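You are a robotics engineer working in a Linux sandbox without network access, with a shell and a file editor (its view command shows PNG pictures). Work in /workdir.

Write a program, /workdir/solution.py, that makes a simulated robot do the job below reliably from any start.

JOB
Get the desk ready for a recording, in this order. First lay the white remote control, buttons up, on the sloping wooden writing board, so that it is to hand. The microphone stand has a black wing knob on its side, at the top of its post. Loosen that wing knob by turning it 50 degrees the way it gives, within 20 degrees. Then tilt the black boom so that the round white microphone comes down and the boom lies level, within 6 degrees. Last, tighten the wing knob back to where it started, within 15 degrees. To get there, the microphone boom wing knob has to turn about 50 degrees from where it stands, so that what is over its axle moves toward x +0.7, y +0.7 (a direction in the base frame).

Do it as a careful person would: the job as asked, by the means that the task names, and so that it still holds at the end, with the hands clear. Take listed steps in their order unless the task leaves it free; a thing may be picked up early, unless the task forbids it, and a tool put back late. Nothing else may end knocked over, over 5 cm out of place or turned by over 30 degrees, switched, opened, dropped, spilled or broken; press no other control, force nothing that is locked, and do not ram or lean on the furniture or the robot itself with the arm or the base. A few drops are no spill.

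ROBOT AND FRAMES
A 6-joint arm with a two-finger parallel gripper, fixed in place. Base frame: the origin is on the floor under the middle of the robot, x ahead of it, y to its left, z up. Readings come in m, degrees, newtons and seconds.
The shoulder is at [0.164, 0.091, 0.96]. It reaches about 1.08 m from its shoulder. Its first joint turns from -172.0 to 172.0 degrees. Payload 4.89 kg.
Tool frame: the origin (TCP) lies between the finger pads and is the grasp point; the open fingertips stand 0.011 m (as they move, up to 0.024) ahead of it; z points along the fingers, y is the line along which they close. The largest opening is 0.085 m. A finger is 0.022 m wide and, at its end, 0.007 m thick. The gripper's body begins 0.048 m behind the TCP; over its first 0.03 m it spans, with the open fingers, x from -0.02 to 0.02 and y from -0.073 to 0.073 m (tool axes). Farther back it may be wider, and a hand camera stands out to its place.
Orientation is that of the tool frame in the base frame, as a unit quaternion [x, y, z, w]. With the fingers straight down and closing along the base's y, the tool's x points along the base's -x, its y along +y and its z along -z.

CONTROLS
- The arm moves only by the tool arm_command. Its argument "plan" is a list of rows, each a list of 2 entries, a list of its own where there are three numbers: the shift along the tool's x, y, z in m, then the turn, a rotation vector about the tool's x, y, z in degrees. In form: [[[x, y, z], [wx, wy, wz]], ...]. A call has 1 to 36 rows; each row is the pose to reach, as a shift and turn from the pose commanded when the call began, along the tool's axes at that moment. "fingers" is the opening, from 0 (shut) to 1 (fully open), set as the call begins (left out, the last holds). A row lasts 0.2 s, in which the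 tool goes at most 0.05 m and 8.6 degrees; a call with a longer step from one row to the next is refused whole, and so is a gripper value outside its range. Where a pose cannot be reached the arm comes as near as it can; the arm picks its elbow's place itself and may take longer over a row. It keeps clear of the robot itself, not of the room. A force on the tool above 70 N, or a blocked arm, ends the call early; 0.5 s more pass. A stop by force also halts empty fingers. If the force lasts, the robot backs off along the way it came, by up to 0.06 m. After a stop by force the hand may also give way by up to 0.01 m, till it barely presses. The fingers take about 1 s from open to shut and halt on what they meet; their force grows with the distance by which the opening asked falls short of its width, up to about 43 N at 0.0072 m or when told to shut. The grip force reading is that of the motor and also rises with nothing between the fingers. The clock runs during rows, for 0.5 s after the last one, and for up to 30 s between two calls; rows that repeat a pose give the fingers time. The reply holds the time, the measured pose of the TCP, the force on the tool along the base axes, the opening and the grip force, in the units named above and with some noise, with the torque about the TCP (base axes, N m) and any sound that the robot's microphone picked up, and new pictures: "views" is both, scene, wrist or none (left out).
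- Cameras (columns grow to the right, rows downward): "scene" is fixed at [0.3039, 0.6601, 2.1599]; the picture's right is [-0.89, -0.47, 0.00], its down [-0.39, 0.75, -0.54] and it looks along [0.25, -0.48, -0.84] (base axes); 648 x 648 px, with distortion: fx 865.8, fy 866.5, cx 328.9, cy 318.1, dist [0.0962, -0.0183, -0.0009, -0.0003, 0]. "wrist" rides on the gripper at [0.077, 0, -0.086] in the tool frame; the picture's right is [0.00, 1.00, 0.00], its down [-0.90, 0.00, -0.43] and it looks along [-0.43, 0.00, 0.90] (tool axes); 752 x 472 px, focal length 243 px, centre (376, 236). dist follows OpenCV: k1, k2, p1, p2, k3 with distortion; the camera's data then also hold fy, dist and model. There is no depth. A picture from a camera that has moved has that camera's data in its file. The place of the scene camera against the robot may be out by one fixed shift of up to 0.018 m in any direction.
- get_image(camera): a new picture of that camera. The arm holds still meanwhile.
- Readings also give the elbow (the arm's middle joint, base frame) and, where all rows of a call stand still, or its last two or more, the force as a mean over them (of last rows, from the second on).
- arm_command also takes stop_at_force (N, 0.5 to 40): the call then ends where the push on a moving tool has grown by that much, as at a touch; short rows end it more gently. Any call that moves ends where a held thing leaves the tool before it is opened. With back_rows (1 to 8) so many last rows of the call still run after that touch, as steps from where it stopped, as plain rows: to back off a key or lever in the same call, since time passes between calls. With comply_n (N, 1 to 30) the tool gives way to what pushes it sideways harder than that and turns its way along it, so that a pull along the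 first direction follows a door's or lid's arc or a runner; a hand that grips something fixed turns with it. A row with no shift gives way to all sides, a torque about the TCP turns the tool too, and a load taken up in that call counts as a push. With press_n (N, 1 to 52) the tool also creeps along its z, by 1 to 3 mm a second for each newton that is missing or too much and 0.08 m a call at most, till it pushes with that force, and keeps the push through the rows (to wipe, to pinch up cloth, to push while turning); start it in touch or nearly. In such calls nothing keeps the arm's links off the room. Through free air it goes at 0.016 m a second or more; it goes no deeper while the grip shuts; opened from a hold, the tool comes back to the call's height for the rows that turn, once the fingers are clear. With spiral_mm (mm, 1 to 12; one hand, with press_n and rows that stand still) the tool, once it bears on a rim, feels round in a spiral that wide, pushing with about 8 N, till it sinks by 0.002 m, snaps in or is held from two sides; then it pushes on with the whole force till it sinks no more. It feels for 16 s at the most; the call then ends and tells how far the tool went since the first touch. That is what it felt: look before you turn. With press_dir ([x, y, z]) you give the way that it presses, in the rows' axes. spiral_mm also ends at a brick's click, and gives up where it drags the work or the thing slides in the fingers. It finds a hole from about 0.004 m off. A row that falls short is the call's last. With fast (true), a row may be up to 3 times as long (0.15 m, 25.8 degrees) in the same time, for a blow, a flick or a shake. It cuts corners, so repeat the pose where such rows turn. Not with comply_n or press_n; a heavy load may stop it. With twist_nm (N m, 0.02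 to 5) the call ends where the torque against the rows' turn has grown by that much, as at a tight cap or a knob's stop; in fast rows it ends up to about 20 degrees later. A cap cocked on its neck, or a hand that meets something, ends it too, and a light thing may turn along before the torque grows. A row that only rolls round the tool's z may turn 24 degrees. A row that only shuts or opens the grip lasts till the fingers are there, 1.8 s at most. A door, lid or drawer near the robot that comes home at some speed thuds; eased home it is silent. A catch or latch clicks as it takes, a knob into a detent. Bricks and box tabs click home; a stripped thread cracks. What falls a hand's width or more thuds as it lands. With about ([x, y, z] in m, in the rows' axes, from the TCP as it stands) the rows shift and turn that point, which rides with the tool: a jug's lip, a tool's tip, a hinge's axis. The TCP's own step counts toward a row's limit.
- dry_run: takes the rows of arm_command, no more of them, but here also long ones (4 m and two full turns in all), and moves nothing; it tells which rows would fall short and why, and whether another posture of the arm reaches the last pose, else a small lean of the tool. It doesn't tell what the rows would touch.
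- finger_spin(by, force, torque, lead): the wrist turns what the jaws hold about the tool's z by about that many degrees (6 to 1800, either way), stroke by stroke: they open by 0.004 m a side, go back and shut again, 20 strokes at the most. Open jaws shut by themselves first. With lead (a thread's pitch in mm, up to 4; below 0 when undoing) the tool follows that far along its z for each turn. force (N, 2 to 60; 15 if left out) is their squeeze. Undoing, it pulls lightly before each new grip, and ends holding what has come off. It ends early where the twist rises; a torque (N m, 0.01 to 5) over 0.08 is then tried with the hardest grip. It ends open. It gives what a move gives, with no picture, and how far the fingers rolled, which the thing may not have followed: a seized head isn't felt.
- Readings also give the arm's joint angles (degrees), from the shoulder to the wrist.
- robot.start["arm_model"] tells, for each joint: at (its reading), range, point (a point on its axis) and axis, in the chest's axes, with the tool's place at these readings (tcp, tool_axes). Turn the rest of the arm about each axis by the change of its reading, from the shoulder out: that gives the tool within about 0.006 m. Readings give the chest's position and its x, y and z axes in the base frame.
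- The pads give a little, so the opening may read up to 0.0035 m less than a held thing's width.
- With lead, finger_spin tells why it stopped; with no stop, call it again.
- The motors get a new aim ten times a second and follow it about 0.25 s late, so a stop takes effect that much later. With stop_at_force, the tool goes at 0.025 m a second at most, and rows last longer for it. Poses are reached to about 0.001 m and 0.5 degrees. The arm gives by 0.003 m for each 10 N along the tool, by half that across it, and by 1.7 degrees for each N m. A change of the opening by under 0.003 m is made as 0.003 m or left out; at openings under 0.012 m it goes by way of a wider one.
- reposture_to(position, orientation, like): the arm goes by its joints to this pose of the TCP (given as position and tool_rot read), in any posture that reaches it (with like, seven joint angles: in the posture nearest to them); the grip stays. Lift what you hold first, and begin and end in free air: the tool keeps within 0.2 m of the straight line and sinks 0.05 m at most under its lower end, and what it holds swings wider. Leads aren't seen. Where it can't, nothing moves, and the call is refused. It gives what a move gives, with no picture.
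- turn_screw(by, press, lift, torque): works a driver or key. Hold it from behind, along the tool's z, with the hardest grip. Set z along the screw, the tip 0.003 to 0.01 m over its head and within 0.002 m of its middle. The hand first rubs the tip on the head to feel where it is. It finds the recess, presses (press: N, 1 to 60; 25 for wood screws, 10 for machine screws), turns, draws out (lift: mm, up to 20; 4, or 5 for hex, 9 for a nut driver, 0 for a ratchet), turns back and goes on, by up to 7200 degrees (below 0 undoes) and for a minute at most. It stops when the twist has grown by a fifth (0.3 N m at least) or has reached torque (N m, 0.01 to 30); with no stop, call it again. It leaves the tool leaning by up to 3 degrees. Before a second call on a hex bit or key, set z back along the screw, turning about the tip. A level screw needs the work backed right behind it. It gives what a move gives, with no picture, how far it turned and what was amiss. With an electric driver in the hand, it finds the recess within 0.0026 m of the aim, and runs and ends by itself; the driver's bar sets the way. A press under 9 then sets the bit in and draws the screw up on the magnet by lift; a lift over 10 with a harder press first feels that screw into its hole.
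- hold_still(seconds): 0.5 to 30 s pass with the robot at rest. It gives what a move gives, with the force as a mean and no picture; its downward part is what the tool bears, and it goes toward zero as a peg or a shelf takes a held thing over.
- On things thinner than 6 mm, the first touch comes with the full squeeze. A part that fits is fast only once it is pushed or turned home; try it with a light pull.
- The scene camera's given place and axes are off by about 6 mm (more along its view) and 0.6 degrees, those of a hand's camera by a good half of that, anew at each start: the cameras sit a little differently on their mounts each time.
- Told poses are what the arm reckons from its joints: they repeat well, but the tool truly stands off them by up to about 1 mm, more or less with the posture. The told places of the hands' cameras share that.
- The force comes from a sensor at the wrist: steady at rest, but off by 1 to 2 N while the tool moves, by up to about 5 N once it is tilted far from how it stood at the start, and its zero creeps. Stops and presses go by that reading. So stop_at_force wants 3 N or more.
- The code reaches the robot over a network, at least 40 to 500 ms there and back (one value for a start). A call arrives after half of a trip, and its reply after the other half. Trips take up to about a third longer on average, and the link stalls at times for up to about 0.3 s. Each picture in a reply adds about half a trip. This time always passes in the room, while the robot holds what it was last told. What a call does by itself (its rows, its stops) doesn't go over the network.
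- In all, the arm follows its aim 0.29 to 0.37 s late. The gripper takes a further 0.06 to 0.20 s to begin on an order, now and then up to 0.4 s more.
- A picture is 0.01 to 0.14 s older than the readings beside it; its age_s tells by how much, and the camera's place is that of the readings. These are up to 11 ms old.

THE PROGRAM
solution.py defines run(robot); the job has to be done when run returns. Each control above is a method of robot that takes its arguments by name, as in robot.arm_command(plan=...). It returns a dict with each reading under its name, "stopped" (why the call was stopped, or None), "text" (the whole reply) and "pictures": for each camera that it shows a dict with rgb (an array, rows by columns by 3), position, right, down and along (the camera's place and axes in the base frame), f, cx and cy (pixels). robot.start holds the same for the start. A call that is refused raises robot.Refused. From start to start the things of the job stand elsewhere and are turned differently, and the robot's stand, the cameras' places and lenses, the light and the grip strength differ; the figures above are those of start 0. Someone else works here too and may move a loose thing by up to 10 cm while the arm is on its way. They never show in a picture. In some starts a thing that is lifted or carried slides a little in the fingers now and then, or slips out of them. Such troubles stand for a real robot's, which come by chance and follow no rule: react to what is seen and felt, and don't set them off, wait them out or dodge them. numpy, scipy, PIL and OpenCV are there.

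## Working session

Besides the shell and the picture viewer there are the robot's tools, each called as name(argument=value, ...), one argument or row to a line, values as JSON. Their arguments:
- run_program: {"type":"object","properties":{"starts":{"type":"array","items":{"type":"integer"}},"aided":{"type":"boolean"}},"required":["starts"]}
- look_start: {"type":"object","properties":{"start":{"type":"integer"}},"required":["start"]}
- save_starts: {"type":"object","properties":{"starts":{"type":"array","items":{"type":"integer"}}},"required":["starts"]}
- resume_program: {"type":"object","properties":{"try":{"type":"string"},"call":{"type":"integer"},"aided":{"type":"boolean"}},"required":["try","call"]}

Start 0 reads:
t: 0.0
position: [0.4836, -0.2828, 1.2098]
tool_rot: [-0.001, 1.0, 0.0, 0.0]
wrist_force: [0.0, 0.0, 0.0]
wrist_torque: [0.0, 0.0, 0.0]
grip_width: 0.0852
grasp_force: 0.1
joint angles: [-49.0, 0.7, 0.0, 79.5, 80.2, 90.0, -49.0]
elbow: [0.069, -0.0, 1.3852]
chest position: [-0.0002, -0.0, 0.96]
chest axes: [[1.0, 0.0004, 0.0], [-0.0004, 1.0, 0.0], [0.0, 0.0, 1.0]]
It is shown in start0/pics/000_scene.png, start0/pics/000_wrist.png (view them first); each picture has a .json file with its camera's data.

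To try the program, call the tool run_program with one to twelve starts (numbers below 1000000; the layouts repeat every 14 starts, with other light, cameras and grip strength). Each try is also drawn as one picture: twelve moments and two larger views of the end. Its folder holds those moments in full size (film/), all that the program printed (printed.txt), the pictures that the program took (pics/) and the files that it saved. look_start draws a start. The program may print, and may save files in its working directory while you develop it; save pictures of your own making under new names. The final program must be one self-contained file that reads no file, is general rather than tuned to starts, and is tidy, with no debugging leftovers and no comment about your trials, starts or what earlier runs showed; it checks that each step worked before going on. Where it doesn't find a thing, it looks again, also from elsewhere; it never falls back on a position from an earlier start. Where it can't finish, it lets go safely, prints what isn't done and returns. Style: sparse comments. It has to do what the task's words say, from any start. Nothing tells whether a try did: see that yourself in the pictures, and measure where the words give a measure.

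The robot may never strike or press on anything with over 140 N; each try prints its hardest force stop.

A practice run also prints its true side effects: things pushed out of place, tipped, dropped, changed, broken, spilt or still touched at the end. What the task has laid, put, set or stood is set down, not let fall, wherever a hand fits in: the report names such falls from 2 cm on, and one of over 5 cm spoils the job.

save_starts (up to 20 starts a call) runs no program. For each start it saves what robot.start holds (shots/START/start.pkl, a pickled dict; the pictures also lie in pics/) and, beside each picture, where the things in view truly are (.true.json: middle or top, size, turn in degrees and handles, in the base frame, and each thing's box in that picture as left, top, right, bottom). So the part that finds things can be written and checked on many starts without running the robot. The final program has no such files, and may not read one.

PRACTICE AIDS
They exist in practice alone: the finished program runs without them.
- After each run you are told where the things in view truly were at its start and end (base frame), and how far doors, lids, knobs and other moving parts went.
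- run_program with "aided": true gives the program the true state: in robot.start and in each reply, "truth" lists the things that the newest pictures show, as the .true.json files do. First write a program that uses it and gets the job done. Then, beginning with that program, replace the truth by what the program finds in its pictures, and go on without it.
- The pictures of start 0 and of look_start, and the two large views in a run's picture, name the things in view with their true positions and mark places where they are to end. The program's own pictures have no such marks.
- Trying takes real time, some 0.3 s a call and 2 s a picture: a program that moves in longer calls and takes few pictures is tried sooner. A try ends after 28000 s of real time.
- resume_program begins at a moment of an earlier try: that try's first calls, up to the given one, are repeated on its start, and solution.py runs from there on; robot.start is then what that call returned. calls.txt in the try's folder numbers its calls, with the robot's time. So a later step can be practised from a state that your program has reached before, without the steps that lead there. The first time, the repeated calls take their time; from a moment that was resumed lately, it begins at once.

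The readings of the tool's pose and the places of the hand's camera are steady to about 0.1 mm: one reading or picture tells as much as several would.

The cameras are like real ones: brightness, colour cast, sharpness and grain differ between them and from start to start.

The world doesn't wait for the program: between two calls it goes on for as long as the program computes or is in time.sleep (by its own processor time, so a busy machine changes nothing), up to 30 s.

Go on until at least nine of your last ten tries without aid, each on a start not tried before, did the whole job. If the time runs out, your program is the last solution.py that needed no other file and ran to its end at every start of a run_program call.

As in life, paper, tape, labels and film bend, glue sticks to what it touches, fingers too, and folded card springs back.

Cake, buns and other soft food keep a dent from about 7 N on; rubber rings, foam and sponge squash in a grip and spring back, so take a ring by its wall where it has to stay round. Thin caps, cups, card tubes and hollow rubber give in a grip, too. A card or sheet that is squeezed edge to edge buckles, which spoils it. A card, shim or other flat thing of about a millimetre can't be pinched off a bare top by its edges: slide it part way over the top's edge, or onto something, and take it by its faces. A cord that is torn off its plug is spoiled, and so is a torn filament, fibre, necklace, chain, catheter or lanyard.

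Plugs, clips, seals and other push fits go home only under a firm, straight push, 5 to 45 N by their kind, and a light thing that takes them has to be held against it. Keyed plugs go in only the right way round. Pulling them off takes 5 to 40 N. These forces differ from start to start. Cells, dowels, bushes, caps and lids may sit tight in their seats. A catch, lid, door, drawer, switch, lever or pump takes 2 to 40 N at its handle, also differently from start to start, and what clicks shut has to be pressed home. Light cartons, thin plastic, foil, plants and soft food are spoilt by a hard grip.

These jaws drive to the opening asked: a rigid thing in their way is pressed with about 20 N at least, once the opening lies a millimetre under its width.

```bash
cd /workdir; ls -laR . | head -50; cat start0/pics/*.json; nproc; free -g; python3 -c "import sys,numpy,scipy,cv2,PIL;print(sys.version,numpy.__version__,scipy.__version__,cv2.__version__,PIL.__version__)"
```

```text
.:
total 16
drwxr-xr-x  4 agent agent 4096 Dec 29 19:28 .
drwxr-xr-x 22 root  root  4096 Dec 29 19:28 ..
drwxr-xr-x  2 agent agent 4096 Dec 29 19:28 pics
drwxr-xr-x  3 agent agent 4096 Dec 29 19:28 start0

./pics:
total 8
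drwxr-xr-x 2 agent agent 4096 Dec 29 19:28 .
drwxr-xr-x 4 agent agent 4096 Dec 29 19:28 ..

./start0:
total 12
drwxr-xr-x 3 agent agent 4096 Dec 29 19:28 .
drwxr-xr-x 4 agent agent 4096 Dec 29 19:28 ..
drwxr-xr-x 2 agent agent 4096 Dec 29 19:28 pics

./start0/pics:
total 1128
drwxr-xr-x 2 agent agent   4096 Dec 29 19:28 .
drwxr-xr-x 3 agent agent   4096 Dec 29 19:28 ..
-rw-r--r-- 1 agent agent    278 Jan  1  1970 000_scene.json
-rw-r--r-- 1 agent agent 644672 Jan  1  1970 000_scene.png
-rw-r--r-- 1 agent agent    195 Jan  1  1970 000_wrist.json
-rw-r--r-- 1 agent agent 490597 Jan  1  1970 000_wrist.png
{"position": [0.3039, 0.6601, 2.1599], "right": [-0.885, -0.4656, 0.0], "down": [-0.3927, 0.7463, -0.5374], "along": [0.2502, -0.4756, -0.8433], "f": 865.8, "cx": 328.9, "cy": 318.1, "fy": 866.5, "dist": [0.0962, -0.0183, -0.0009, -0.0003, 0], "model": "radial", "age_s": 0.028}{"position": [0.4048, -0.2839, 1.296], "right": [-0.0014, 1.0, 0.0002], "down": [0.9022, 0.0011, 0.4314], "along": [0.4314, 0.0007, -0.9022], "f": 243.3, "cx": 376.0, "cy": 236.0, "age_s": 0.034}2
               total        used        free      shared  buff/cache   available
Mem:               3           0           3           0           0           3
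Swap:              0           0           0
3.13.15 (main, Aug  5 2026, 12:25:43) [GCC 15.3.0] 2.3.5 1.16.1 4.12.0 12.3.0
```

View /workdir/start0/pics/000_scene.png

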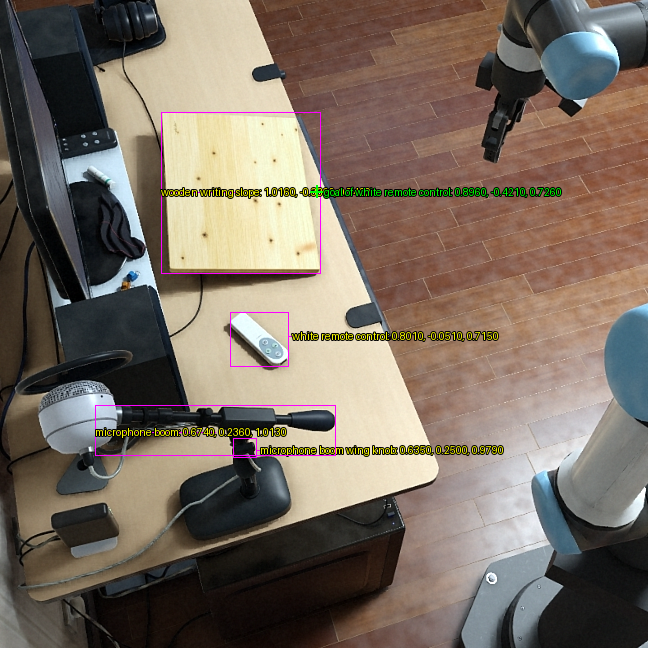

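View /workdir/start0/pics/000_wrist.png

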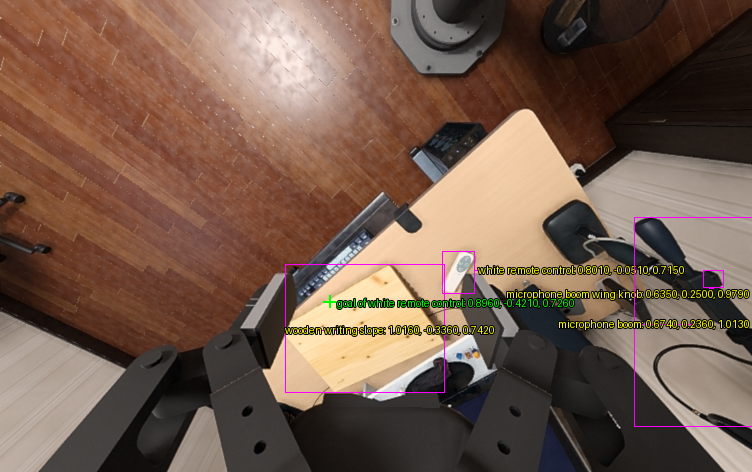

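save_starts(
  starts=[0,1,2,3,4,5,6,7,8,9,10,11,12,13,14,15,16,17,18,19],
)

```text
shots/0: start.pkl, pics/000_scene.true.json, pics/000_wrist.true.json
shots/1: start.pkl, pics/000_scene.true.json, pics/000_wrist.true.json
shots/2: start.pkl, pics/000_scene.true.json, pics/000_wrist.true.json
shots/3: start.pkl, pics/000_scene.true.json, pics/000_wrist.true.json
shots/4: start.pkl, pics/000_scene.true.json, pics/000_wrist.true.json
shots/5: start.pkl, pics/000_scene.true.json, pics/000_wrist.true.json
shots/6: start.pkl, pics/000_scene.true.json, pics/000_wrist.true.json
shots/7: start.pkl, pics/000_scene.true.json, pics/000_wrist.true.json
shots/8: start.pkl, pics/000_scene.true.json, pics/000_wrist.true.json
shots/9: start.pkl, pics/000_scene.true.json, pics/000_wrist.true.json
shots/10: start.pkl, pics/000_scene.true.json, pics/000_wrist.true.json
shots/11: start.pkl, pics/000_scene.true.json, pics/000_wrist.true.json
shots/12: start.pkl, pics/000_scene.true.json, pics/000_wrist.true.json
shots/13: start.pkl, pics/000_scene.true.json, pics/000_wrist.true.json
shots/14: start.pkl, pics/000_scene.true.json, pics/000_wrist.true.json
shots/15: start.pkl, pics/000_scene.true.json, pics/000_wrist.true.json
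shots/16: start.pkl, pics/000_scene.true.json, pics/000_wrist.true.json
shots/17: start.pkl, pics/000_scene.true.json, pics/000_wrist.true.json
shots/18: start.pkl, pics/000_scene.true.json, pics/000_wrist.true.json
shots/19: start.pkl, pics/000_scene.true.json, pics/000_wrist.true.json
```

```bash
cd /workdir; ls -R shots/0; cat shots/0/pics/*.true.json; echo; python3 -c "
import pickle,numpy as np
s=pickle.load(open('shots/0/start.pkl','rb'))
for k,v in s.items():
    if k=='pictures':
        for c,p in v.items():
            print(c,{a:(b if a!='rgb' else b.shape) for a,b in p.items()})
    else: print(k,v)
"
```

```text
shots/0:
pics
start.pkl

shots/0/pics:
000_scene.json
000_scene.png
000_scene.true.json
000_wrist.json
000_wrist.png
000_wrist.true.json
{"time_s": 0.0, "things": [{"name": "white remote control", "centre": [0.801, -0.051, 0.715], "size": [0.042, 0.138, 0.016], "yaw": 72.0, "tilt": 0, "foot_top_z": [0.707, 0.723], "box": [230, 312, 288, 366]}, {"name": "wooden writing slope", "centre": [1.016, -0.336, 0.742], "size": [0.429, 0.297, 0.067], "yaw": -55.0, "tilt": 1, "foot_top_z": [0.707, 0.778], "box": [161, 112, 320, 273]}, {"name": "microphone boom wing knob", "centre": [0.635, 0.25, 0.979], "handles": [[0.634, 0.251, 0.979]], "moves": "turns", "axis": [-0.71, 0.71, 0.0], "pivot": [0.656, 0.229, 0.979], "now": 0.0, "shut_open": [0.0, 90.0], "box": [233, 438, 256, 457]}, {"name": "microphone boom", "centre": [0.674, 0.236, 1.013], "handles": [[0.572, 0.155, 0.958]], "moves": "turns", "axis": [0.71, -0.71, 0.0], "pivot": [0.656, 0.229, 0.979], "now": 25.0, "shut_open": [0.0, 35.0], "box": [95, 405, 335, 455]}]}{"time_s": 0.0, "things": [{"name": "white remote control", "centre": [0.801, -0.051, 0.715], "size": [0.042, 0.138, 0.016], "yaw": 72.0, "tilt":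 0, "foot_top_z": [0.707, 0.723], "box": [442, 251, 474, 293]}, {"name": "wooden writing slope", "centre": [1.016, -0.336, 0.742], "size": [0.429, 0.297, 0.067], "yaw": -55.0, "tilt": 1, "foot_top_z": [0.707, 0.778], "box": [285, 264, 444, 392]}, {"name": "microphone boom wing knob", "centre": [0.635, 0.25, 0.979], "handles": [[0.634, 0.251, 0.979]], "moves": "turns", "axis": [-0.71, 0.71, 0.0], "pivot": [0.656, 0.229, 0.979], "now": 0.0, "shut_open": [0.0, 90.0], "box": [703, 270, 723, 287]}, {"name": "microphone boom", "centre": [0.674, 0.236, 1.013], "handles": [[0.572, 0.155, 0.958]], "moves": "turns", "axis": [0.71, -0.71, 0.0], "pivot": [0.656, 0.229, 0.979], "now": 25.0, "shut_open": [0.0, 35.0], "box": [634, 217, 752, 426]}]}
stopped None
text t: 0.0
position: [0.4836, -0.2828, 1.2098]
tool_rot: [-0.001, 1.0, 0.0, 0.0]
wrist_force: [0.0, 0.0, 0.0]
wrist_torque: [0.0, 0.0, 0.0]
grip_width: 0.0852
grasp_force: 0.1
joint angles: [-49.0, 0.7, 0.0, 79.5, 80.2, 90.0, -49.0]
elbow: [0.069, -0.0, 1.3852]
chest position: [-0.0002, -0.0, 0.96]
chest axes: [[1.0, 0.0004, 0.0], [-0.0004, 1.0, 0.0], [0.0, 0.0, 1.0]]
t 0.0
position [0.4836, -0.2828, 1.2098]
tool_rot [-0.001, 1.0, 0.0, 0.0]
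wrist_force [0.0, 0.0, 0.0]
wrist_torque [0.0, 0.0, 0.0]
grip_width 0.0852
grasp_force 0.1
joint angles [-49.0, 0.7, 0.0, 79.5, 80.2, 90.0, -49.0]
elbow [0.069, -0.0, 1.3852]
chest position [-0.0002, -0.0, 0.96]
chest axes [[1.0, 0.0004, 0.0], [-0.0004, 1.0, 0.0], [0.0, 0.0, 1.0]]
scene {'position': array([0.3039, 0.6601, 2.1599]), 'right': array([-0.885 , -0.4656,  0.    ]), 'down': array([-0.3927,  0.7463, -0.5374]), 'along': array([ 0.2502, -0.4756, -0.8433]), 'f': 865.8, 'cx': 328.9, 'cy': 318.1, 'fy': 866.5, 'dist': array([ 0.0962, -0.0183, -0.0009, -0.0003,  0.    ]), 'model': 'radial', 'age_s': 0.028, 'rgb': (648, 648, 3)}
wrist {'position': array([ 0.4048, -0.2839,  1.296 ]), 'right': array([-1.4e-03,  1.0e+00,  2.0e-04]), 'down': array([0.9022, 0.0011, 0.4314]), 'along': array([ 4.314e-01,  7.000e-04, -9.022e-01]), 'f': 243.3, 'cx': 376.0, 'cy': 236.0, 'age_s': 0.034, 'rgb': (472, 752, 3)}
arm_model {'at': [-49.01, 0.74, 0.0, 79.45, 80.18, 90.0, -49.05], 'range': [[-170.0, 170.0], [-95.0, 112.0], [0.0, 0.0], [2.0, 164.0], [-66.0, 273.0], [-170.0, 170.0], [-175.0, 175.0]], 'point': [[0.06, 0.0, 0.0], [0.1642, 0.0905, 0.0], [0.1642, 0.0905, 0.0], [0.0689, 0.0005, 0.425], [0.3223, -0.2911, 0.4918], [0.4181, -0.2078, 0.4918], [0.4837, -0.2832, 0.3917]], 'axis': [[0.0, 0.0, 1.0], [0.7548, 0.656, 0.0], [0.0, 0.0, 0.0], [0.7548, 0.656, 0.0], [-0.7548, -0.656, 0.0], [-0.656, 0.7548, 0.0002], [-0.0002, 0.0002, -1.0]], 'slides': [False, False, False, False, False, False, False], 'tcp': [0.4837, -0.2832, 0.2497], 'tool_axes': [[-1.0, -0.0007, 0.0002], [-0.0007, 1.0, 0.0002], [-0.0002, 0.0002, -1.0]]}
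```

```bash
cd /workdir; cat > summ.py <<'E'
import pickle,json,sys,numpy as np
for i in range(20):
    s=pickle.load(open(f'shots/{i}/start.pkl','rb'))
    t=json.load(open(f'shots/{i}/pics/000_scene.true.json'))['things']
    print(i,s['position'],s['tool_rot'],s['joint angles'],s['chest position'],s['pictures']['scene']['position'],s['pictures']['scene']['along'],s['pictures']['scene']['f'],s['pictures']['wrist']['f'])
    for th in t:
        print('    ',{k:v for k,v in th.items() if k not in('box',)})
E
python3 summ.py
python3 -c "
from PIL import Image
for k in range(0,2):
    W=Image.new('RGB',(648*3,648*3))
    for j in range(9):
        i=k*9+j
        W.paste(Image.open(f'shots/{i}/pics/000_scene.png').resize((648,648)),(648*(j%3),648*(j//3)))
    W.save(f'm{k}.png')
"
```

```text
0 [0.4836, -0.2828, 1.2098] [-0.001, 1.0, 0.0, 0.0] [-49.0, 0.7, 0.0, 79.5, 80.2, 90.0, -49.0] [-0.0002, -0.0, 0.96] [0.3039 0.6601 2.1599] [ 0.2502 -0.4756 -0.8433] 865.8 243.3
     {'name': 'white remote control', 'centre': [0.801, -0.051, 0.715], 'size': [0.042, 0.138, 0.016], 'yaw': 72.0, 'tilt': 0, 'foot_top_z': [0.707, 0.723]}
     {'name': 'wooden writing slope', 'centre': [1.016, -0.336, 0.742], 'size': [0.429, 0.297, 0.067], 'yaw': -55.0, 'tilt': 1, 'foot_top_z': [0.707, 0.778]}
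     {'name': 'microphone boom wing knob', 'centre': [0.635, 0.25, 0.979], 'handles': [[0.634, 0.251, 0.979]], 'moves': 'turns', 'axis': [-0.71, 0.71, 0.0], 'pivot': [0.656, 0.229, 0.979], 'now': 0.0, 'shut_open': [0.0, 90.0]}
     {'name': 'microphone boom', 'centre': [0.674, 0.236, 1.013], 'handles': [[0.572, 0.155, 0.958]], 'moves': 'turns', 'axis': [0.71, -0.71, 0.0], 'pivot': [0.656, 0.229, 0.979], 'now': 25.0, 'shut_open': [0.0, 35.0]}
1 [0.5335, 0.0434, 1.2093] [0.0, 1.0, 0.0, 0.0] [-11.2, -4.0, 0.0, 84.1, 80.1, 90.0, -11.2] [0.0001, 0.0002, 0.9598] [0.3711 0.6769 1.7119] [ 0.2321 -0.6267 -0.7439] 785.6 243.3
     {'name': 'white remote control', 'centre': [0.801, 0.02, 0.715], 'size': [0.042, 0.138, 0.016], 'yaw': 72.0, 'tilt': 0, 'foot_top_z': [0.707, 0.723]}
     {'name': 'wooden writing slope', 'centre': [0.982, -0.277, 0.741], 'size': [0.429, 0.297, 0.067], 'yaw': -41.0, 'tilt': 0, 'foot_top_z': [0.707, 0.774]}
     {'name': 'microphone boom wing knob', 'centre': [0.635, 0.32, 0.979], 'handles': [[0.634, 0.321, 0.979]], 'moves': 'turns', 'axis': [-0.71, 0.71, 0.0], 'pivot': [0.656, 0.3, 0.979], 'now': 0.0, 'shut_open': [0.0, 90.0]}
     {'name': 'microphone boom', 'centre': [0.674, 0.307, 1.013], 'handles': [[0.572, 0.226, 0.958]], 'moves': 'turns', 'axis': [0.71, -0.71, 0.0], 'pivot': [0.656, 0.3, 0.979], 'now': 25.0, 'shut_open': [0.0, 35.0]}
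     {'name': 'microphone boom swivel', 'centre': [0.656, 0.3, 0.977], 'moves': 'turns', 'axis': [0.0, 0.0, 1.0], 'pivot': [0.656, 0.3, 0.961], 'now': -0.0, 'shut_open': [0.0, 60.0]}
2 [0.5259, -0.1957, 1.1539] [0.0, 1.0, 0.0, 0.0] [-38.2, -0.6, 0.0, 89.0, 88.4, 90.0, -38.2] [-0.0, -0.0001, 0.9599] [0.324  0.5231 1.8364] [ 0.2162 -0.5161 -0.8288] 684.7 243.3
     {'name': 'white remote control', 'centre': [0.73, -0.051, 0.715], 'size': [0.042, 0.138, 0.016], 'yaw': 72.0, 'tilt': 0, 'foot_top_z': [0.707, 0.723]}
     {'name': 'wooden writing slope', 'centre': [0.963, -0.378, 0.741], 'size': [0.429, 0.297, 0.067], 'yaw': -50.0, 'tilt': 0, 'foot_top_z': [0.707, 0.774]}
     {'name': 'microphone boom wing knob', 'centre': [0.565, 0.249, 0.979], 'handles': [[0.564, 0.25, 0.979]], 'moves': 'turns', 'axis': [-0.71, 0.71, 0.0], 'pivot': [0.585, 0.229, 0.979], 'now': 0.0, 'shut_open': [0.0, 90.0]}
     {'name': 'microphone boom', 'centre': [0.603, 0.236, 1.013], 'handles': [[0.502, 0.155, 0.958]], 'moves': 'turns', 'axis': [0.71, -0.71, 0.0], 'pivot': [0.585, 0.229, 0.979], 'now': 25.0, 'shut_open': [0.0, 35.0]}
3 [0.4209, 0.2138, 1.188] [-0.001, 1.0, 0.0, 0.001] [12.0, -12.4, 0.0, 94.4, 82.1, 90.0, 12.0] [0.0002, 0.0002, 0.96] [ 0.2656 -0.6945  1.942 ] [ 0.3701  0.491  -0.7886] 506.9 243.3
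     {'name': 'white remote control', 'centre': [0.765, -0.016, 0.715], 'size': [0.042, 0.138, 0.016], 'yaw': 72.0, 'tilt': 0, 'foot_top_z': [0.707, 0.723]}
     {'name': 'wooden writing slope', 'centre': [1.038, -0.403, 0.742], 'size': [0.429, 0.297, 0.067], 'yaw': -65.0, 'tilt': 1, 'foot_top_z': [0.706, 0.778]}
     {'name': 'microphone boom wing knob', 'centre': [0.6, 0.285, 0.979], 'handles': [[0.599, 0.286, 0.979]], 'moves': 'turns', 'axis': [-0.71, 0.71, 0.0], 'pivot': [0.62, 0.265, 0.979], 'now': 0.0, 'shut_open': [0.0, 90.0]}
     {'name': 'microphone boom', 'centre': [0.639, 0.271, 1.013], 'handles': [[0.537, 0.19, 0.958]], 'moves': 'turns', 'axis': [0.71, -0.71, 0.0], 'pivot': [0.62, 0.265, 0.979], 'now': 25.0, 'shut_open': [0.0, 35.0]}
     {'name': 'microphone boom swivel', 'centre': [0.62, 0.265, 0.977], 'moves': 'turns', 'axis': [0.0, 0.0, 1.0], 'pivot': [0.62, 0.265, 0.961], 'now': -0.0, 'shut_open': [0.0, 60.0]}
     {'name': 'microphone lead loop', 'centre': [0.715, 0.406, 1.074], 'corners': [[0.727, 0.438, 1.101], [0.713, 0.441, 1.084], [0.711, 0.355, 1.063], [0.717, 0.358, 1.068]], 'top_z': 1.101}
     {'name': 'microphone back plug', 'centre': [0.735, 0.431, 1.103], 'size': [0.022, 0.015, 0.016], 'yaw': -45.0, 'tilt': 25, 'foot_top_z': [1.093, 1.113]}
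     {'name': 'microphone', 'centre': [0.774, 0.393, 1.117], 'moves': 'turns', 'axis': [0.68, 0.57, 0.45], 'pivot': [0.776, 0.391, 1.118], 'now': -0.0, 'shut_open': [0.0, 30.0]}
     {'name': 'pop filter', 'centre': [0.812, 0.345, 1.127], 'moves': 'turns', 'axis': [-0.42, 0.09, 0.9], 'pivot': [0.843, 0.339, 1.059], 'now': 0.0, 'shut_open': [0.0, 45.0]}
4 [0.3298, 0.3408, 1.2561] [0.0, 1.0, 0.0, 0.0] [33.7, -8.2, 0.0, 80.7, 72.5, 90.0, 33.6] [0.0001, 0.0001, 0.96] [0.5637 0.7332 1.7736] [ 0.0383 -0.6114 -0.7904] 548.8 243.3
     {'name': 'white remote control', 'centre': [0.765, 0.055, 0.715], 'size': [0.042, 0.138, 0.016], 'yaw': 72.0, 'tilt': 0, 'foot_top_z': [0.707, 0.723]}
     {'name': 'wooden writing slope', 'centre': [1.0, -0.22, 0.742], 'size': [0.429, 0.297, 0.067], 'yaw': -50.0, 'tilt': 1, 'foot_top_z': [0.707, 0.778]}
     {'name': 'microphone boom wing knob', 'centre': [0.6, 0.356, 0.979], 'handles': [[0.599, 0.356, 0.979]], 'moves': 'turns', 'axis': [-0.71, 0.71, 0.0], 'pivot': [0.62, 0.335, 0.979], 'now': 0.0, 'shut_open': [0.0, 90.0]}
     {'name': 'microphone boom', 'centre': [0.639, 0.342, 1.013], 'handles': [[0.537, 0.261, 0.958]], 'moves': 'turns', 'axis': [0.71, -0.71, 0.0], 'pivot': [0.62, 0.335, 0.979], 'now': 25.0, 'shut_open': [0.0, 35.0]}
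     {'name': 'microphone boom swivel', 'centre': [0.62, 0.335, 0.977], 'moves': 'turns', 'axis': [0.0, 0.0, 1.0], 'pivot': [0.62, 0.335, 0.961], 'now': -0.0, 'shut_open': [0.0, 60.0]}
     {'name': 'microphone lead loop', 'centre': [0.715, 0.477, 1.074], 'corners': [[0.727, 0.509, 1.101], [0.713, 0.512, 1.084], [0.711, 0.425, 1.063], [0.717, 0.428, 1.068]], 'top_z': 1.101}
5 [0.3125, 0.3621, 1.2173] [0.0, 1.0, 0.0, 0.0] [37.5, -8.6, 0.0, 86.9, 78.4, 90.0, 37.5] [-0.0001, 0.0, 0.9599] [0.3897 0.7383 1.6999] [ 0.1573 -0.6778 -0.7183] 659.7 243.3
     {'name': 'white remote control', 'centre': [0.73, 0.02, 0.715], 'size': [0.042, 0.138, 0.016], 'yaw': 72.0, 'tilt': 0, 'foot_top_z': [0.707, 0.723]}
     {'name': 'wooden writing slope', 'centre': [0.956, -0.323, 0.741], 'size': [0.429, 0.297, 0.067], 'yaw': -35.0, 'tilt': 0, 'foot_top_z': [0.707, 0.774]}
     {'name': 'microphone boom wing knob', 'centre': [0.565, 0.32, 0.979], 'handles': [[0.564, 0.321, 0.979]], 'moves': 'turns', 'axis': [-0.71, 0.71, 0.0], 'pivot': [0.585, 0.3, 0.979], 'now': 0.0, 'shut_open': [0.0, 90.0]}
     {'name': 'microphone boom', 'centre': [0.603, 0.306, 1.013], 'handles': [[0.502, 0.226, 0.958]], 'moves': 'turns', 'axis': [0.71, -0.71, 0.0], 'pivot': [0.585, 0.3, 0.979], 'now': 25.0, 'shut_open': [0.0, 35.0]}
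     {'name': 'microphone boom swivel', 'centre': [0.585, 0.3, 0.977], 'moves': 'turns', 'axis': [0.0, 0.0, 1.0], 'pivot': [0.585, 0.3, 0.961], 'now': -0.0, 'shut_open': [0.0, 60.0]}
     {'name': 'microphone lead loop', 'centre': [0.679, 0.441, 1.074], 'corners': [[0.692, 0.474, 1.101], [0.677, 0.477, 1.084], [0.676, 0.39, 1.063], [0.682, 0.393, 1.068]], 'top_z': 1.101}
     {'name': 'microphone back plug', 'centre': [0.699, 0.467, 1.103], 'size': [0.022, 0.015, 0.016], 'yaw': -45.0, 'tilt': 25, 'foot_top_z': [1.093, 1.113]}
     {'name': 'microphone', 'centre': [0.738, 0.429, 1.117], 'moves': 'turns', 'axis': [0.68, 0.57, 0.45], 'pivot': [0.74, 0.427, 1.118], 'now': -0.0, 'shut_open': [0.0, 30.0]}
6 [0.4949, -0.264, 1.1583] [-0.001, 1.0, -0.001, 0.001] [-46.6, -0.2, 0.0, 88.0, 87.9, 90.0, -46.7] [0.0001, 0.0, 0.9601] [0.4097 0.7866 1.6427] [ 0.1604 -0.6991 -0.6968] 674.1 243.3
     {'name': 'white remote control', 'centre': [0.765, 0.055, 0.715], 'size': [0.042, 0.138, 0.016], 'yaw': 72.0, 'tilt': 0, 'foot_top_z': [0.707, 0.723]}
     {'name': 'wooden writing slope', 'centre': [0.941, -0.23, 0.741], 'size': [0.429, 0.297, 0.067], 'yaw': -51.0, 'tilt': 0, 'foot_top_z': [0.707, 0.774]}
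     {'name': 'microphone boom wing knob', 'centre': [0.6, 0.356, 0.979], 'handles': [[0.599, 0.357, 0.979]], 'moves': 'turns', 'axis': [-0.71, 0.71, 0.0], 'pivot': [0.62, 0.335, 0.979], 'now': 0.0, 'shut_open': [0.0, 90.0]}
     {'name': 'microphone boom', 'centre': [0.639, 0.342, 1.013], 'handles': [[0.537, 0.261, 0.958]], 'moves': 'turns', 'axis': [0.71, -0.71, 0.0], 'pivot': [0.62, 0.335, 0.979], 'now': 25.0, 'shut_open': [0.0, 35.0]}
7 [0.45, -0.0724, 1.2303] [-0.001, 1.0, 0.0, 0.0] [-30.3, -14.4, 0.0, 89.5, 75.1, 90.0, -30.3] [-0.0, 0.0001, 0.96] [0.327  0.5774 1.8175] [ 0.1853 -0.5547 -0.8112] 702.8 243.3
     {'name': 'white remote control', 'centre': [0.695, -0.016, 0.715], 'size': [0.042, 0.138, 0.016], 'yaw': 72.0, 'tilt': 0, 'foot_top_z': [0.707, 0.723]}
     {'name': 'wooden writing slope', 'centre': [0.909, -0.353, 0.741], 'size': [0.429, 0.297, 0.067], 'yaw': -38.0, 'tilt': 0, 'foot_top_z': [0.707, 0.774]}
     {'name': 'microphone boom wing knob', 'centre': [0.529, 0.285, 0.979], 'handles': [[0.528, 0.286, 0.979]], 'moves': 'turns', 'axis': [-0.71, 0.71, 0.0], 'pivot': [0.549, 0.265, 0.979], 'now': 0.0, 'shut_open': [0.0, 90.0]}
     {'name': 'microphone boom', 'centre': [0.568, 0.271, 1.013], 'handles': [[0.466, 0.191, 0.958]], 'moves': 'turns', 'axis': [0.71, -0.71, 0.0], 'pivot': [0.549, 0.265, 0.979], 'now': 25.0, 'shut_open': [0.0, 35.0]}
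     {'name': 'microphone boom swivel', 'centre': [0.549, 0.265, 0.977], 'moves': 'turns', 'axis': [0.0, 0.0, 1.0], 'pivot': [0.549, 0.265, 0.961], 'now': -0.0, 'shut_open': [0.0, 60.0]}
8 [0.3053, 0.3628, 1.2105] [0.0, 1.0, 0.0, 0.0] [38.1, -9.2, 0.0, 88.5, 79.3, 90.1, 38.1] [0.0001, 0.0001, 0.9602] [0.555  0.6229 1.817 ] [ 0.0502 -0.5841 -0.8102] 601.0 243.3
     {'name': 'white remote control', 'centre': [0.765, -0.016, 0.715], 'size': [0.042, 0.138, 0.016], 'yaw': 72.0, 'tilt': 0, 'foot_top_z': [0.707, 0.723]}
     {'name': 'wooden writing slope', 'centre': [1.011, -0.366, 0.741], 'size': [0.429, 0.297, 0.067], 'yaw': -46.0, 'tilt': 0, 'foot_top_z': [0.707, 0.774]}
     {'name': 'microphone boom wing knob', 'centre': [0.6, 0.285, 0.979], 'handles': [[0.599, 0.286, 0.979]], 'moves': 'turns', 'axis': [-0.71, 0.71, 0.0], 'pivot': [0.62, 0.265, 0.979], 'now': 0.0, 'shut_open': [0.0, 90.0]}
     {'name': 'microphone boom', 'centre': [0.639, 0.271, 1.013], 'handles': [[0.537, 0.191, 0.958]], 'moves': 'turns', 'axis': [0.71, -0.71, 0.0], 'pivot': [0.62, 0.265, 0.979], 'now': 25.0, 'shut_open': [0.0, 35.0]}
     {'name': 'microphone boom swivel', 'centre': [0.62, 0.265, 0.977], 'moves': 'turns', 'axis': [0.0, 0.0, 1.0], 'pivot': [0.62, 0.265, 0.961], 'now': -0.0, 'shut_open': [0.0, 60.0]}
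     {'name': 'microphone lead loop', 'centre': [0.715, 0.406, 1.074], 'corners': [[0.727, 0.439, 1.101], [0.712, 0.442, 1.084], [0.711, 0.355, 1.063], [0.717, 0.358, 1.068]], 'top_z': 1.101}
     {'name': 'microphone back plug', 'centre': [0.734, 0.432, 1.103], 'size': [0.022, 0.015, 0.016], 'yaw': -45.0, 'tilt': 25, 'foot_top_z': [1.093, 1.113]}
9 [0.4562, -0.1309, 1.2358] [-0.001, 1.0, 0.0, 0.001] [-37.1, -11.4, 0.0, 86.4, 75.1, 90.0, -37.1] [-0.0, 0.0, 0.9599] [-0.0237  0.4902  1.6246] [ 0.6289 -0.4479 -0.6355] 780.0 243.3
     {'name': 'white remote control', 'centre': [0.765, -0.016, 0.715], 'size': [0.042, 0.138, 0.016], 'yaw': 72.0, 'tilt': 0, 'foot_top_z': [0.707, 0.723]}
     {'name': 'wooden writing slope', 'centre': [0.966, -0.326, 0.741], 'size': [0.429, 0.297, 0.067], 'yaw': -51.0, 'tilt': 0, 'foot_top_z': [0.707, 0.774]}
     {'name': 'microphone boom wing knob', 'centre': [0.6, 0.285, 0.979], 'handles': [[0.599, 0.286, 0.979]], 'moves': 'turns', 'axis': [-0.71, 0.71, 0.0], 'pivot': [0.62, 0.265, 0.979], 'now': 0.0, 'shut_open': [0.0, 90.0]}
     {'name': 'microphone boom', 'centre': [0.639, 0.271, 1.013], 'handles': [[0.537, 0.191, 0.958]], 'moves': 'turns', 'axis': [0.71, -0.71, 0.0], 'pivot': [0.62, 0.265, 0.979], 'now': 25.0, 'shut_open': [0.0, 35.0]}
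10 [0.3563, 0.2502, 1.1605] [0.0, 1.0, 0.0, 0.0] [20.0, -17.3, 0.0, 101.9, 84.6, 90.0, 20.0] [-0.0001, -0.0002, 0.96] [0.2936 0.6732 1.6928] [ 0.3139 -0.6366 -0.7045] 774.4 243.3
     {'name': 'white remote control', 'centre': [0.801, 0.02, 0.715], 'size': [0.042, 0.138, 0.016], 'yaw': 72.0, 'tilt': 0, 'foot_top_z': [0.707, 0.723]}
     {'name': 'wooden writing slope', 'centre': [1.075, -0.366, 0.741], 'size': [0.429, 0.297, 0.067], 'yaw': -45.0, 'tilt': 0, 'foot_top_z': [0.707, 0.774]}
     {'name': 'microphone boom wing knob', 'centre': [0.635, 0.32, 0.979], 'handles': [[0.634, 0.321, 0.979]], 'moves': 'turns', 'axis': [-0.71, 0.71, 0.0], 'pivot': [0.656, 0.3, 0.979], 'now': 0.0, 'shut_open': [0.0, 90.0]}
     {'name': 'microphone boom', 'centre': [0.674, 0.306, 1.013], 'handles': [[0.572, 0.226, 0.958]], 'moves': 'turns', 'axis': [0.71, -0.71, 0.0], 'pivot': [0.656, 0.3, 0.979], 'now': 25.0, 'shut_open': [0.0, 35.0]}
     {'name': 'microphone boom swivel', 'centre': [0.656, 0.3, 0.977], 'moves': 'turns', 'axis': [0.0, 0.0, 1.0], 'pivot': [0.656, 0.3, 0.961], 'now': -0.0, 'shut_open': [0.0, 60.0]}
     {'name': 'microphone lead loop', 'centre': [0.75, 0.441, 1.074], 'corners': [[0.762, 0.474, 1.101], [0.748, 0.477, 1.084], [0.747, 0.39, 1.063], [0.752, 0.393, 1.068]], 'top_z': 1.101}
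11 [0.5606, 0.0084, 1.158] [-0.001, 1.0, 0.0, 0.0] [-14.6, -1.3, 0.0, 89.1, 87.8, 90.0, -14.6] [-0.0001, 0.0001, 0.9599] [0.3623 0.6144 1.7497] [ 0.2536 -0.614  -0.7475] 789.2 243.3
     {'name': 'white remote control', 'centre': [0.801, -0.051, 0.715], 'size': [0.042, 0.138, 0.016], 'yaw': 72.0, 'tilt': 0, 'foot_top_z': [0.707, 0.723]}
     {'name': 'wooden writing slope', 'centre': [1.03, -0.351, 0.742], 'size': [0.429, 0.297, 0.067], 'yaw': -37.0, 'tilt': 1, 'foot_top_z': [0.707, 0.778]}
     {'name': 'microphone boom wing knob', 'centre': [0.635, 0.25, 0.979], 'handles': [[0.634, 0.251, 0.979]], 'moves': 'turns', 'axis': [-0.71, 0.71, 0.0], 'pivot': [0.656, 0.229, 0.979], 'now': 0.0, 'shut_open': [0.0, 90.0]}
     {'name': 'microphone boom', 'centre': [0.674, 0.236, 1.013], 'handles': [[0.572, 0.155, 0.958]], 'moves': 'turns', 'axis': [0.71, -0.71, 0.0], 'pivot': [0.656, 0.229, 0.979], 'now': 25.0, 'shut_open': [0.0, 35.0]}
     {'name': 'microphone boom swivel', 'centre': [0.656, 0.229, 0.977], 'moves': 'turns', 'axis': [0.0, 0.0, 1.0], 'pivot': [0.656, 0.229, 0.961], 'now': -0.0, 'shut_open': [0.0, 60.0]}
     {'name': 'pop filter', 'centre': [0.847, 0.31, 1.127], 'moves': 'turns', 'axis': [-0.42, 0.09, 0.9], 'pivot': [0.879, 0.304, 1.059], 'now': 0.0, 'shut_open': [0.0, 45.0]}
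     {'name': 'microphone lead loop', 'centre': [0.75, 0.371, 1.074], 'corners': [[0.762, 0.403, 1.101], [0.748, 0.406, 1.084], [0.747, 0.319, 1.063], [0.752, 0.323, 1.068]], 'top_z': 1.101}
     {'name': 'microphone', 'centre': [0.809, 0.358, 1.117], 'moves': 'turns', 'axis': [0.68, 0.57, 0.45], 'pivot': [0.811, 0.356, 1.118], 'now': -0.0, 'shut_open': [0.0, 30.0]}
     {'name': 'microphone back plug', 'centre': [0.77, 0.396, 1.103], 'size': [0.022, 0.015, 0.016], 'yaw': -45.0, 'tilt': 25, 'foot_top_z': [1.093, 1.113]}
12 [0.5078, 0.0102, 1.2085] [-0.001, 1.0, 0.0, 0.0] [-16.1, -7.9, 0.0, 87.7, 79.8, 90.0, -16.2] [0.0001, 0.0001, 0.96] [0.4411 0.5372 1.8787] [ 0.156  -0.4979 -0.8531] 693.4 243.3
     {'name': 'white remote control', 'centre': [0.765, -0.016, 0.715], 'size': [0.042, 0.138, 0.016], 'yaw': 72.0, 'tilt': 0, 'foot_top_z': [0.707, 0.723]}
     {'name': 'wooden writing slope', 'centre': [1.009, -0.352, 0.742], 'size': [0.429, 0.297, 0.067], 'yaw': -53.0, 'tilt': 1, 'foot_top_z': [0.707, 0.778]}
     {'name': 'microphone boom wing knob', 'centre': [0.6, 0.285, 0.979], 'handles': [[0.599, 0.286, 0.979]], 'moves': 'turns', 'axis': [-0.71, 0.71, 0.0], 'pivot': [0.62, 0.265, 0.979], 'now': 0.0, 'shut_open': [0.0, 90.0]}
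     {'name': 'microphone boom', 'centre': [0.639, 0.271, 1.013], 'handles': [[0.537, 0.191, 0.958]], 'moves': 'turns', 'axis': [0.71, -0.71, 0.0], 'pivot': [0.62, 0.265, 0.979], 'now': 25.0, 'shut_open': [0.0, 35.0]}
     {'name': 'microphone boom swivel', 'centre': [0.62, 0.265, 0.977], 'moves': 'turns', 'axis': [0.0, 0.0, 1.0], 'pivot': [0.62, 0.265, 0.961], 'now': -0.0, 'shut_open': [0.0, 60.0]}
13 [0.344, 0.3523, 1.2091] [0.0, 1.0, 0.0, 0.0] [33.9, -7.2, 0.0, 87.0, 79.8, 90.0, 33.9] [-0.0, 0.0, 0.9601] [-0.0147 -0.9979  2.0612] [ 0.4345  0.576  -0.6925] 625.4 243.3
     {'name': 'white remote control', 'centre': [0.73, -0.051, 0.715], 'size': [0.042, 0.138, 0.016], 'yaw': 72.0, 'tilt': 0, 'foot_top_z': [0.707, 0.723]}
     {'name': 'wooden writing slope', 'centre': [0.996, -0.43, 0.741], 'size': [0.429, 0.297, 0.067], 'yaw': -42.0, 'tilt': 0, 'foot_top_z': [0.707, 0.774]}
     {'name': 'microphone boom wing knob', 'centre': [0.565, 0.249, 0.979], 'handles': [[0.564, 0.25, 0.979]], 'moves': 'turns', 'axis': [-0.71, 0.71, 0.0], 'pivot': [0.585, 0.229, 0.979], 'now': 0.0, 'shut_open': [0.0, 90.0]}
     {'name': 'microphone boom', 'centre': [0.603, 0.236, 1.013], 'handles': [[0.502, 0.155, 0.958]], 'moves': 'turns', 'axis': [0.71, -0.71, 0.0], 'pivot': [0.585, 0.229, 0.979], 'now': 25.0, 'shut_open': [0.0, 35.0]}
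     {'name': 'microphone boom swivel', 'centre': [0.585, 0.229, 0.977], 'moves': 'turns', 'axis': [0.0, 0.0, 1.0], 'pivot': [0.585, 0.229, 0.961], 'now': -0.0, 'shut_open': [0.0, 60.0]}
     {'name': 'microphone lead loop', 'centre': [0.679, 0.371, 1.074], 'corners': [[0.692, 0.403, 1.101], [0.677, 0.406, 1.084], [0.676, 0.319, 1.063], [0.682, 0.322, 1.068]], 'top_z': 1.101}
     {'name': 'microphone back plug', 'centre': [0.699, 0.396, 1.103], 'size': [0.022, 0.015, 0.016], 'yaw': -45.0, 'tilt': 25, 'foot_top_z': [1.093, 1.113]}
     {'name': 'microphone', 'centre': [0.738, 0.358, 1.117], 'moves': 'turns', 'axis': [0.68, 0.57, 0.45], 'pivot': [0.74, 0.356, 1.118], 'now': -0.0, 'shut_open': [0.0, 30.0]}
     {'name': 'pop filter', 'centre': [0.776, 0.31, 1.127], 'moves': 'turns', 'axis': [-0.42, 0.09, 0.9], 'pivot': [0.808, 0.303, 1.059], 'now': 0.0, 'shut_open': [0.0, 45.0]}
14 [0.461, 0.1106, 1.264] [0.0, 1.0, 0.0, 0.002] [-3.4, -10.5, 0.0, 81.5, 71.1, 90.0, -3.4] [0.0001, 0.0, 0.9601] [0.6955 0.5547 1.8724] [-0.0463 -0.5238 -0.8506] 501.5 243.3
     {'name': 'white remote control', 'centre': [0.801, -0.051, 0.715], 'size': [0.042, 0.138, 0.016], 'yaw': 72.0, 'tilt': 0, 'foot_top_z': [0.707, 0.723]}
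     {'name': 'wooden writing slope', 'centre': [1.016, -0.336, 0.742], 'size': [0.429, 0.297, 0.067], 'yaw': -55.0, 'tilt': 1, 'foot_top_z': [0.707, 0.778]}
     {'name': 'microphone boom wing knob', 'centre': [0.635, 0.25, 0.979], 'handles': [[0.634, 0.251, 0.979]], 'moves': 'turns', 'axis': [-0.71, 0.71, 0.0], 'pivot': [0.656, 0.229, 0.979], 'now': 0.0, 'shut_open': [0.0, 90.0]}
     {'name': 'microphone boom', 'centre': [0.674, 0.236, 1.013], 'handles': [[0.572, 0.155, 0.958]], 'moves': 'turns', 'axis': [0.71, -0.71, 0.0], 'pivot': [0.656, 0.229, 0.979], 'now': 25.0, 'shut_open': [0.0, 35.0]}
     {'name': 'microphone boom swivel', 'centre': [0.656, 0.229, 0.977], 'moves': 'turns', 'axis': [0.0, 0.0, 1.0], 'pivot': [0.656, 0.229, 0.961], 'now': -0.0, 'shut_open': [0.0, 60.0]}
     {'name': 'microphone lead loop', 'centre': [0.75, 0.371, 1.074], 'corners': [[0.762, 0.403, 1.101], [0.748, 0.406, 1.084], [0.747, 0.319, 1.063], [0.752, 0.323, 1.068]], 'top_z': 1.101}
     {'name': 'microphone back plug', 'centre': [0.77, 0.396, 1.103], 'size': [0.022, 0.015, 0.016], 'yaw': -45.0, 'tilt': 25, 'foot_top_z': [1.093, 1.113]}
15 [0.5089, -0.2347, 1.1981] [0.0, 1.0, -0.001, 0.0] [-42.9, 0.1, 0.0, 81.9, 82.0, 90.0, -42.9] [-0.0, -0.0, 0.9599] [-0.0533  0.8594  1.7998] [ 0.5048 -0.6189 -0.6018] 865.8 243.3
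     {'name': 'white remote control', 'centre': [0.801, 0.02, 0.715], 'size': [0.042, 0.138, 0.016], 'yaw': 72.0, 'tilt': 0, 'foot_top_z': [0.707, 0.723]}
     {'name': 'wooden writing slope', 'centre': [0.982, -0.278, 0.741], 'size': [0.429, 0.297, 0.067], 'yaw': -41.0, 'tilt': 0, 'foot_top_z': [0.707, 0.774]}
     {'name': 'microphone boom wing knob', 'centre': [0.635, 0.32, 0.979], 'handles': [[0.634, 0.321, 0.979]], 'moves': 'turns', 'axis': [-0.71, 0.71, 0.0], 'pivot': [0.656, 0.3, 0.979], 'now': 0.0, 'shut_open': [0.0, 90.0]}
     {'name': 'microphone boom', 'centre': [0.674, 0.306, 1.013], 'handles': [[0.572, 0.226, 0.958]], 'moves': 'turns', 'axis': [0.71, -0.71, 0.0], 'pivot': [0.656, 0.3, 0.979], 'now': 25.0, 'shut_open': [0.0, 35.0]}
16 [0.4443, -0.1667, 1.2585] [0.0, 1.0, -0.001, 0.001] [-42.1, -10.3, 0.0, 82.1, 71.9, 90.0, -42.1] [-0.0001, -0.0, 0.9601] [0.5693 0.6016 1.8231] [-0.0092 -0.5843 -0.8115] 527.4 243.3
     {'name': 'white remote control', 'centre': [0.73, -0.051, 0.715], 'size': [0.042, 0.138, 0.016], 'yaw': 72.0, 'tilt': 0, 'foot_top_z': [0.707, 0.723]}
     {'name': 'wooden writing slope', 'centre': [0.963, -0.377, 0.741], 'size': [0.429, 0.297, 0.067], 'yaw': -50.0, 'tilt': 0, 'foot_top_z': [0.707, 0.774]}
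     {'name': 'microphone boom wing knob', 'centre': [0.565, 0.25, 0.979], 'handles': [[0.564, 0.251, 0.979]], 'moves': 'turns', 'axis': [-0.71, 0.71, 0.0], 'pivot': [0.585, 0.229, 0.979], 'now': 0.0, 'shut_open': [0.0, 90.0]}
     {'name': 'microphone boom', 'centre': [0.603, 0.236, 1.013], 'handles': [[0.502, 0.155, 0.958]], 'moves': 'turns', 'axis': [0.71, -0.71, 0.0], 'pivot': [0.585, 0.229, 0.979], 'now': 25.0, 'shut_open': [0.0, 35.0]}
17 [0.5462, -0.0069, 1.1743] [-0.001, 1.0, 0.0, 0.0] [-16.8, -3.1, 0.0, 88.5, 85.4, 90.0, -16.9] [-0.0001, 0.0, 0.9598] [0.2523 0.8427 2.0532] [ 0.274  -0.5961 -0.7547] 865.8 243.3
     {'name': 'white remote control', 'centre': [0.765, -0.016, 0.715], 'size': [0.042, 0.138, 0.016], 'yaw': 72.0, 'tilt': 0, 'foot_top_z': [0.707, 0.723]}
     {'name': 'wooden writing slope', 'centre': [1.039, -0.402, 0.742], 'size': [0.429, 0.297, 0.067], 'yaw': -65.0, 'tilt': 1, 'foot_top_z': [0.706, 0.778]}
     {'name': 'microphone boom wing knob', 'centre': [0.6, 0.285, 0.979], 'handles': [[0.599, 0.286, 0.979]], 'moves': 'turns', 'axis': [-0.71, 0.71, 0.0], 'pivot': [0.62, 0.265, 0.979], 'now': 0.0, 'shut_open': [0.0, 90.0]}
     {'name': 'microphone boom', 'centre': [0.639, 0.271, 1.013], 'handles': [[0.537, 0.191, 0.958]], 'moves': 'turns', 'axis': [0.71, -0.71, 0.0], 'pivot': [0.62, 0.265, 0.979], 'now': 25.0, 'shut_open': [0.0, 35.0]}
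     {'name': 'microphone boom swivel', 'centre': [0.62, 0.265, 0.977], 'moves': 'turns', 'axis': [0.0, 0.0, 1.0], 'pivot': [0.62, 0.265, 0.961], 'now': -0.0, 'shut_open': [0.0, 60.0]}
     {'name': 'pop filter', 'centre': [0.812, 0.346, 1.127], 'moves': 'turns', 'axis': [-0.42, 0.09, 0.9], 'pivot': [0.843, 0.339, 1.059], 'now': 0.0, 'shut_open': [0.0, 45.0]}
18 [0.3903, 0.2129, 1.212] [0.0, 1.0, 0.0, 0.002] [12.9, -15.6, 0.0, 93.2, 77.8, 90.0, 12.8] [0.0001, -0.0, 0.9599] [0.5778 0.6182 1.8743] [ 0.0368 -0.4962 -0.8675] 560.3 243.3
     {'name': 'white remote control', 'centre': [0.765, 0.055, 0.715], 'size': [0.042, 0.138, 0.016], 'yaw': 72.0, 'tilt': 0, 'foot_top_z': [0.707, 0.723]}
     {'name': 'wooden writing slope', 'centre': [1.0, -0.22, 0.742], 'size': [0.429, 0.297, 0.067], 'yaw': -50.0, 'tilt': 1, 'foot_top_z': [0.707, 0.778]}
     {'name': 'microphone boom wing knob', 'centre': [0.6, 0.356, 0.979], 'handles': [[0.599, 0.356, 0.979]], 'moves': 'turns', 'axis': [-0.71, 0.71, 0.0], 'pivot': [0.62, 0.335, 0.979], 'now': 0.0, 'shut_open': [0.0, 90.0]}
     {'name': 'microphone boom', 'centre': [0.639, 0.342, 1.013], 'handles': [[0.537, 0.261, 0.958]], 'moves': 'turns', 'axis': [0.71, -0.71, 0.0], 'pivot': [0.62, 0.335, 0.979], 'now': 25.0, 'shut_open': [0.0, 35.0]}
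     {'name': 'microphone boom swivel', 'centre': [0.62, 0.335, 0.977], 'moves': 'turns', 'axis': [0.0, 0.0, 1.0], 'pivot': [0.62, 0.335, 0.961], 'now': -0.0, 'shut_open': [0.0, 60.0]}
     {'name': 'microphone lead loop', 'centre': [0.715, 0.477, 1.074], 'corners': [[0.727, 0.509, 1.101], [0.713, 0.512, 1.084], [0.711, 0.425, 1.063], [0.717, 0.428, 1.068]], 'top_z': 1.101}
19 [0.5066, 0.2394, 1.1585] [0.0, 1.0, 0.0, -0.001] [12.8, -0.4, 0.0, 88.1, 87.7, 90.0, 12.8] [-0.0001, -0.0003, 0.9602] [0.4045 0.6783 1.7709] [ 0.1499 -0.6147 -0.7744] 672.5 243.3
     {'name': 'white remote control', 'centre': [0.73, 0.02, 0.715], 'size': [0.042, 0.138, 0.016], 'yaw': 72.0, 'tilt': 0, 'foot_top_z': [0.707, 0.723]}
     {'name': 'wooden writing slope', 'centre': [0.956, -0.323, 0.741], 'size': [0.429, 0.297, 0.067], 'yaw': -35.0, 'tilt': 0, 'foot_top_z': [0.707, 0.774]}
     {'name': 'microphone boom wing knob', 'centre': [0.565, 0.32, 0.979], 'handles': [[0.564, 0.321, 0.979]], 'moves': 'turns', 'axis': [-0.71, 0.71, 0.0], 'pivot': [0.585, 0.3, 0.979], 'now': 0.0, 'shut_open': [0.0, 90.0]}
     {'name': 'microphone boom', 'centre': [0.603, 0.306, 1.013], 'handles': [[0.502, 0.226, 0.958]], 'moves': 'turns', 'axis': [0.71, -0.71, 0.0], 'pivot': [0.585, 0.3, 0.979], 'now': 25.0, 'shut_open': [0.0, 35.0]}
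     {'name': 'microphone boom swivel', 'centre': [0.585, 0.3, 0.977], 'moves': 'turns', 'axis': [0.0, 0.0, 1.0], 'pivot': [0.585, 0.3, 0.961], 'now': -0.0, 'shut_open': [0.0, 60.0]}
     {'name': 'microphone lead loop', 'centre': [0.679, 0.441, 1.074], 'corners': [[0.692, 0.474, 1.101], [0.677, 0.477, 1.084], [0.676, 0.39, 1.063], [0.682, 0.393, 1.068]], 'top_z': 1.101}
     {'name': 'microphone', 'centre': [0.738, 0.429, 1.117], 'moves': 'turns', 'axis': [0.68, 0.57, 0.45], 'pivot': [0.74, 0.427, 1.118], 'now': -0.0, 'shut_open': [0.0, 30.0]}
     {'name': 'microphone back plug', 'centre': [0.699, 0.467, 1.103], 'size': [0.022, 0.015, 0.016], 'yaw': -45.0, 'tilt': 25, 'foot_top_z': [1.093, 1.113]}
     {'name': 'pop filter', 'centre': [0.776, 0.381, 1.127], 'moves': 'turns', 'axis': [-0.42, 0.09, 0.9], 'pivot': [0.808, 0.374, 1.059], 'now': 0.0, 'shut_open': [0.0, 45.0]}
     {'name': 'microphone stand', 'centre': [0.607, 0.315, 0.834], 'size': [0.114, 0.184, 0.254], 'yaw': -45.0, 'tilt': 0, 'foot_top_z': [0.707, 0.961]}
     {'name': 'left speaker grille', 'centre': [0.803, 0.182, 0.849], 'size': [0.143, 0.012, 0.231], 'yaw': -44.0, 'tilt': 0, 'foot_top_z': [0.734, 0.965]}
```

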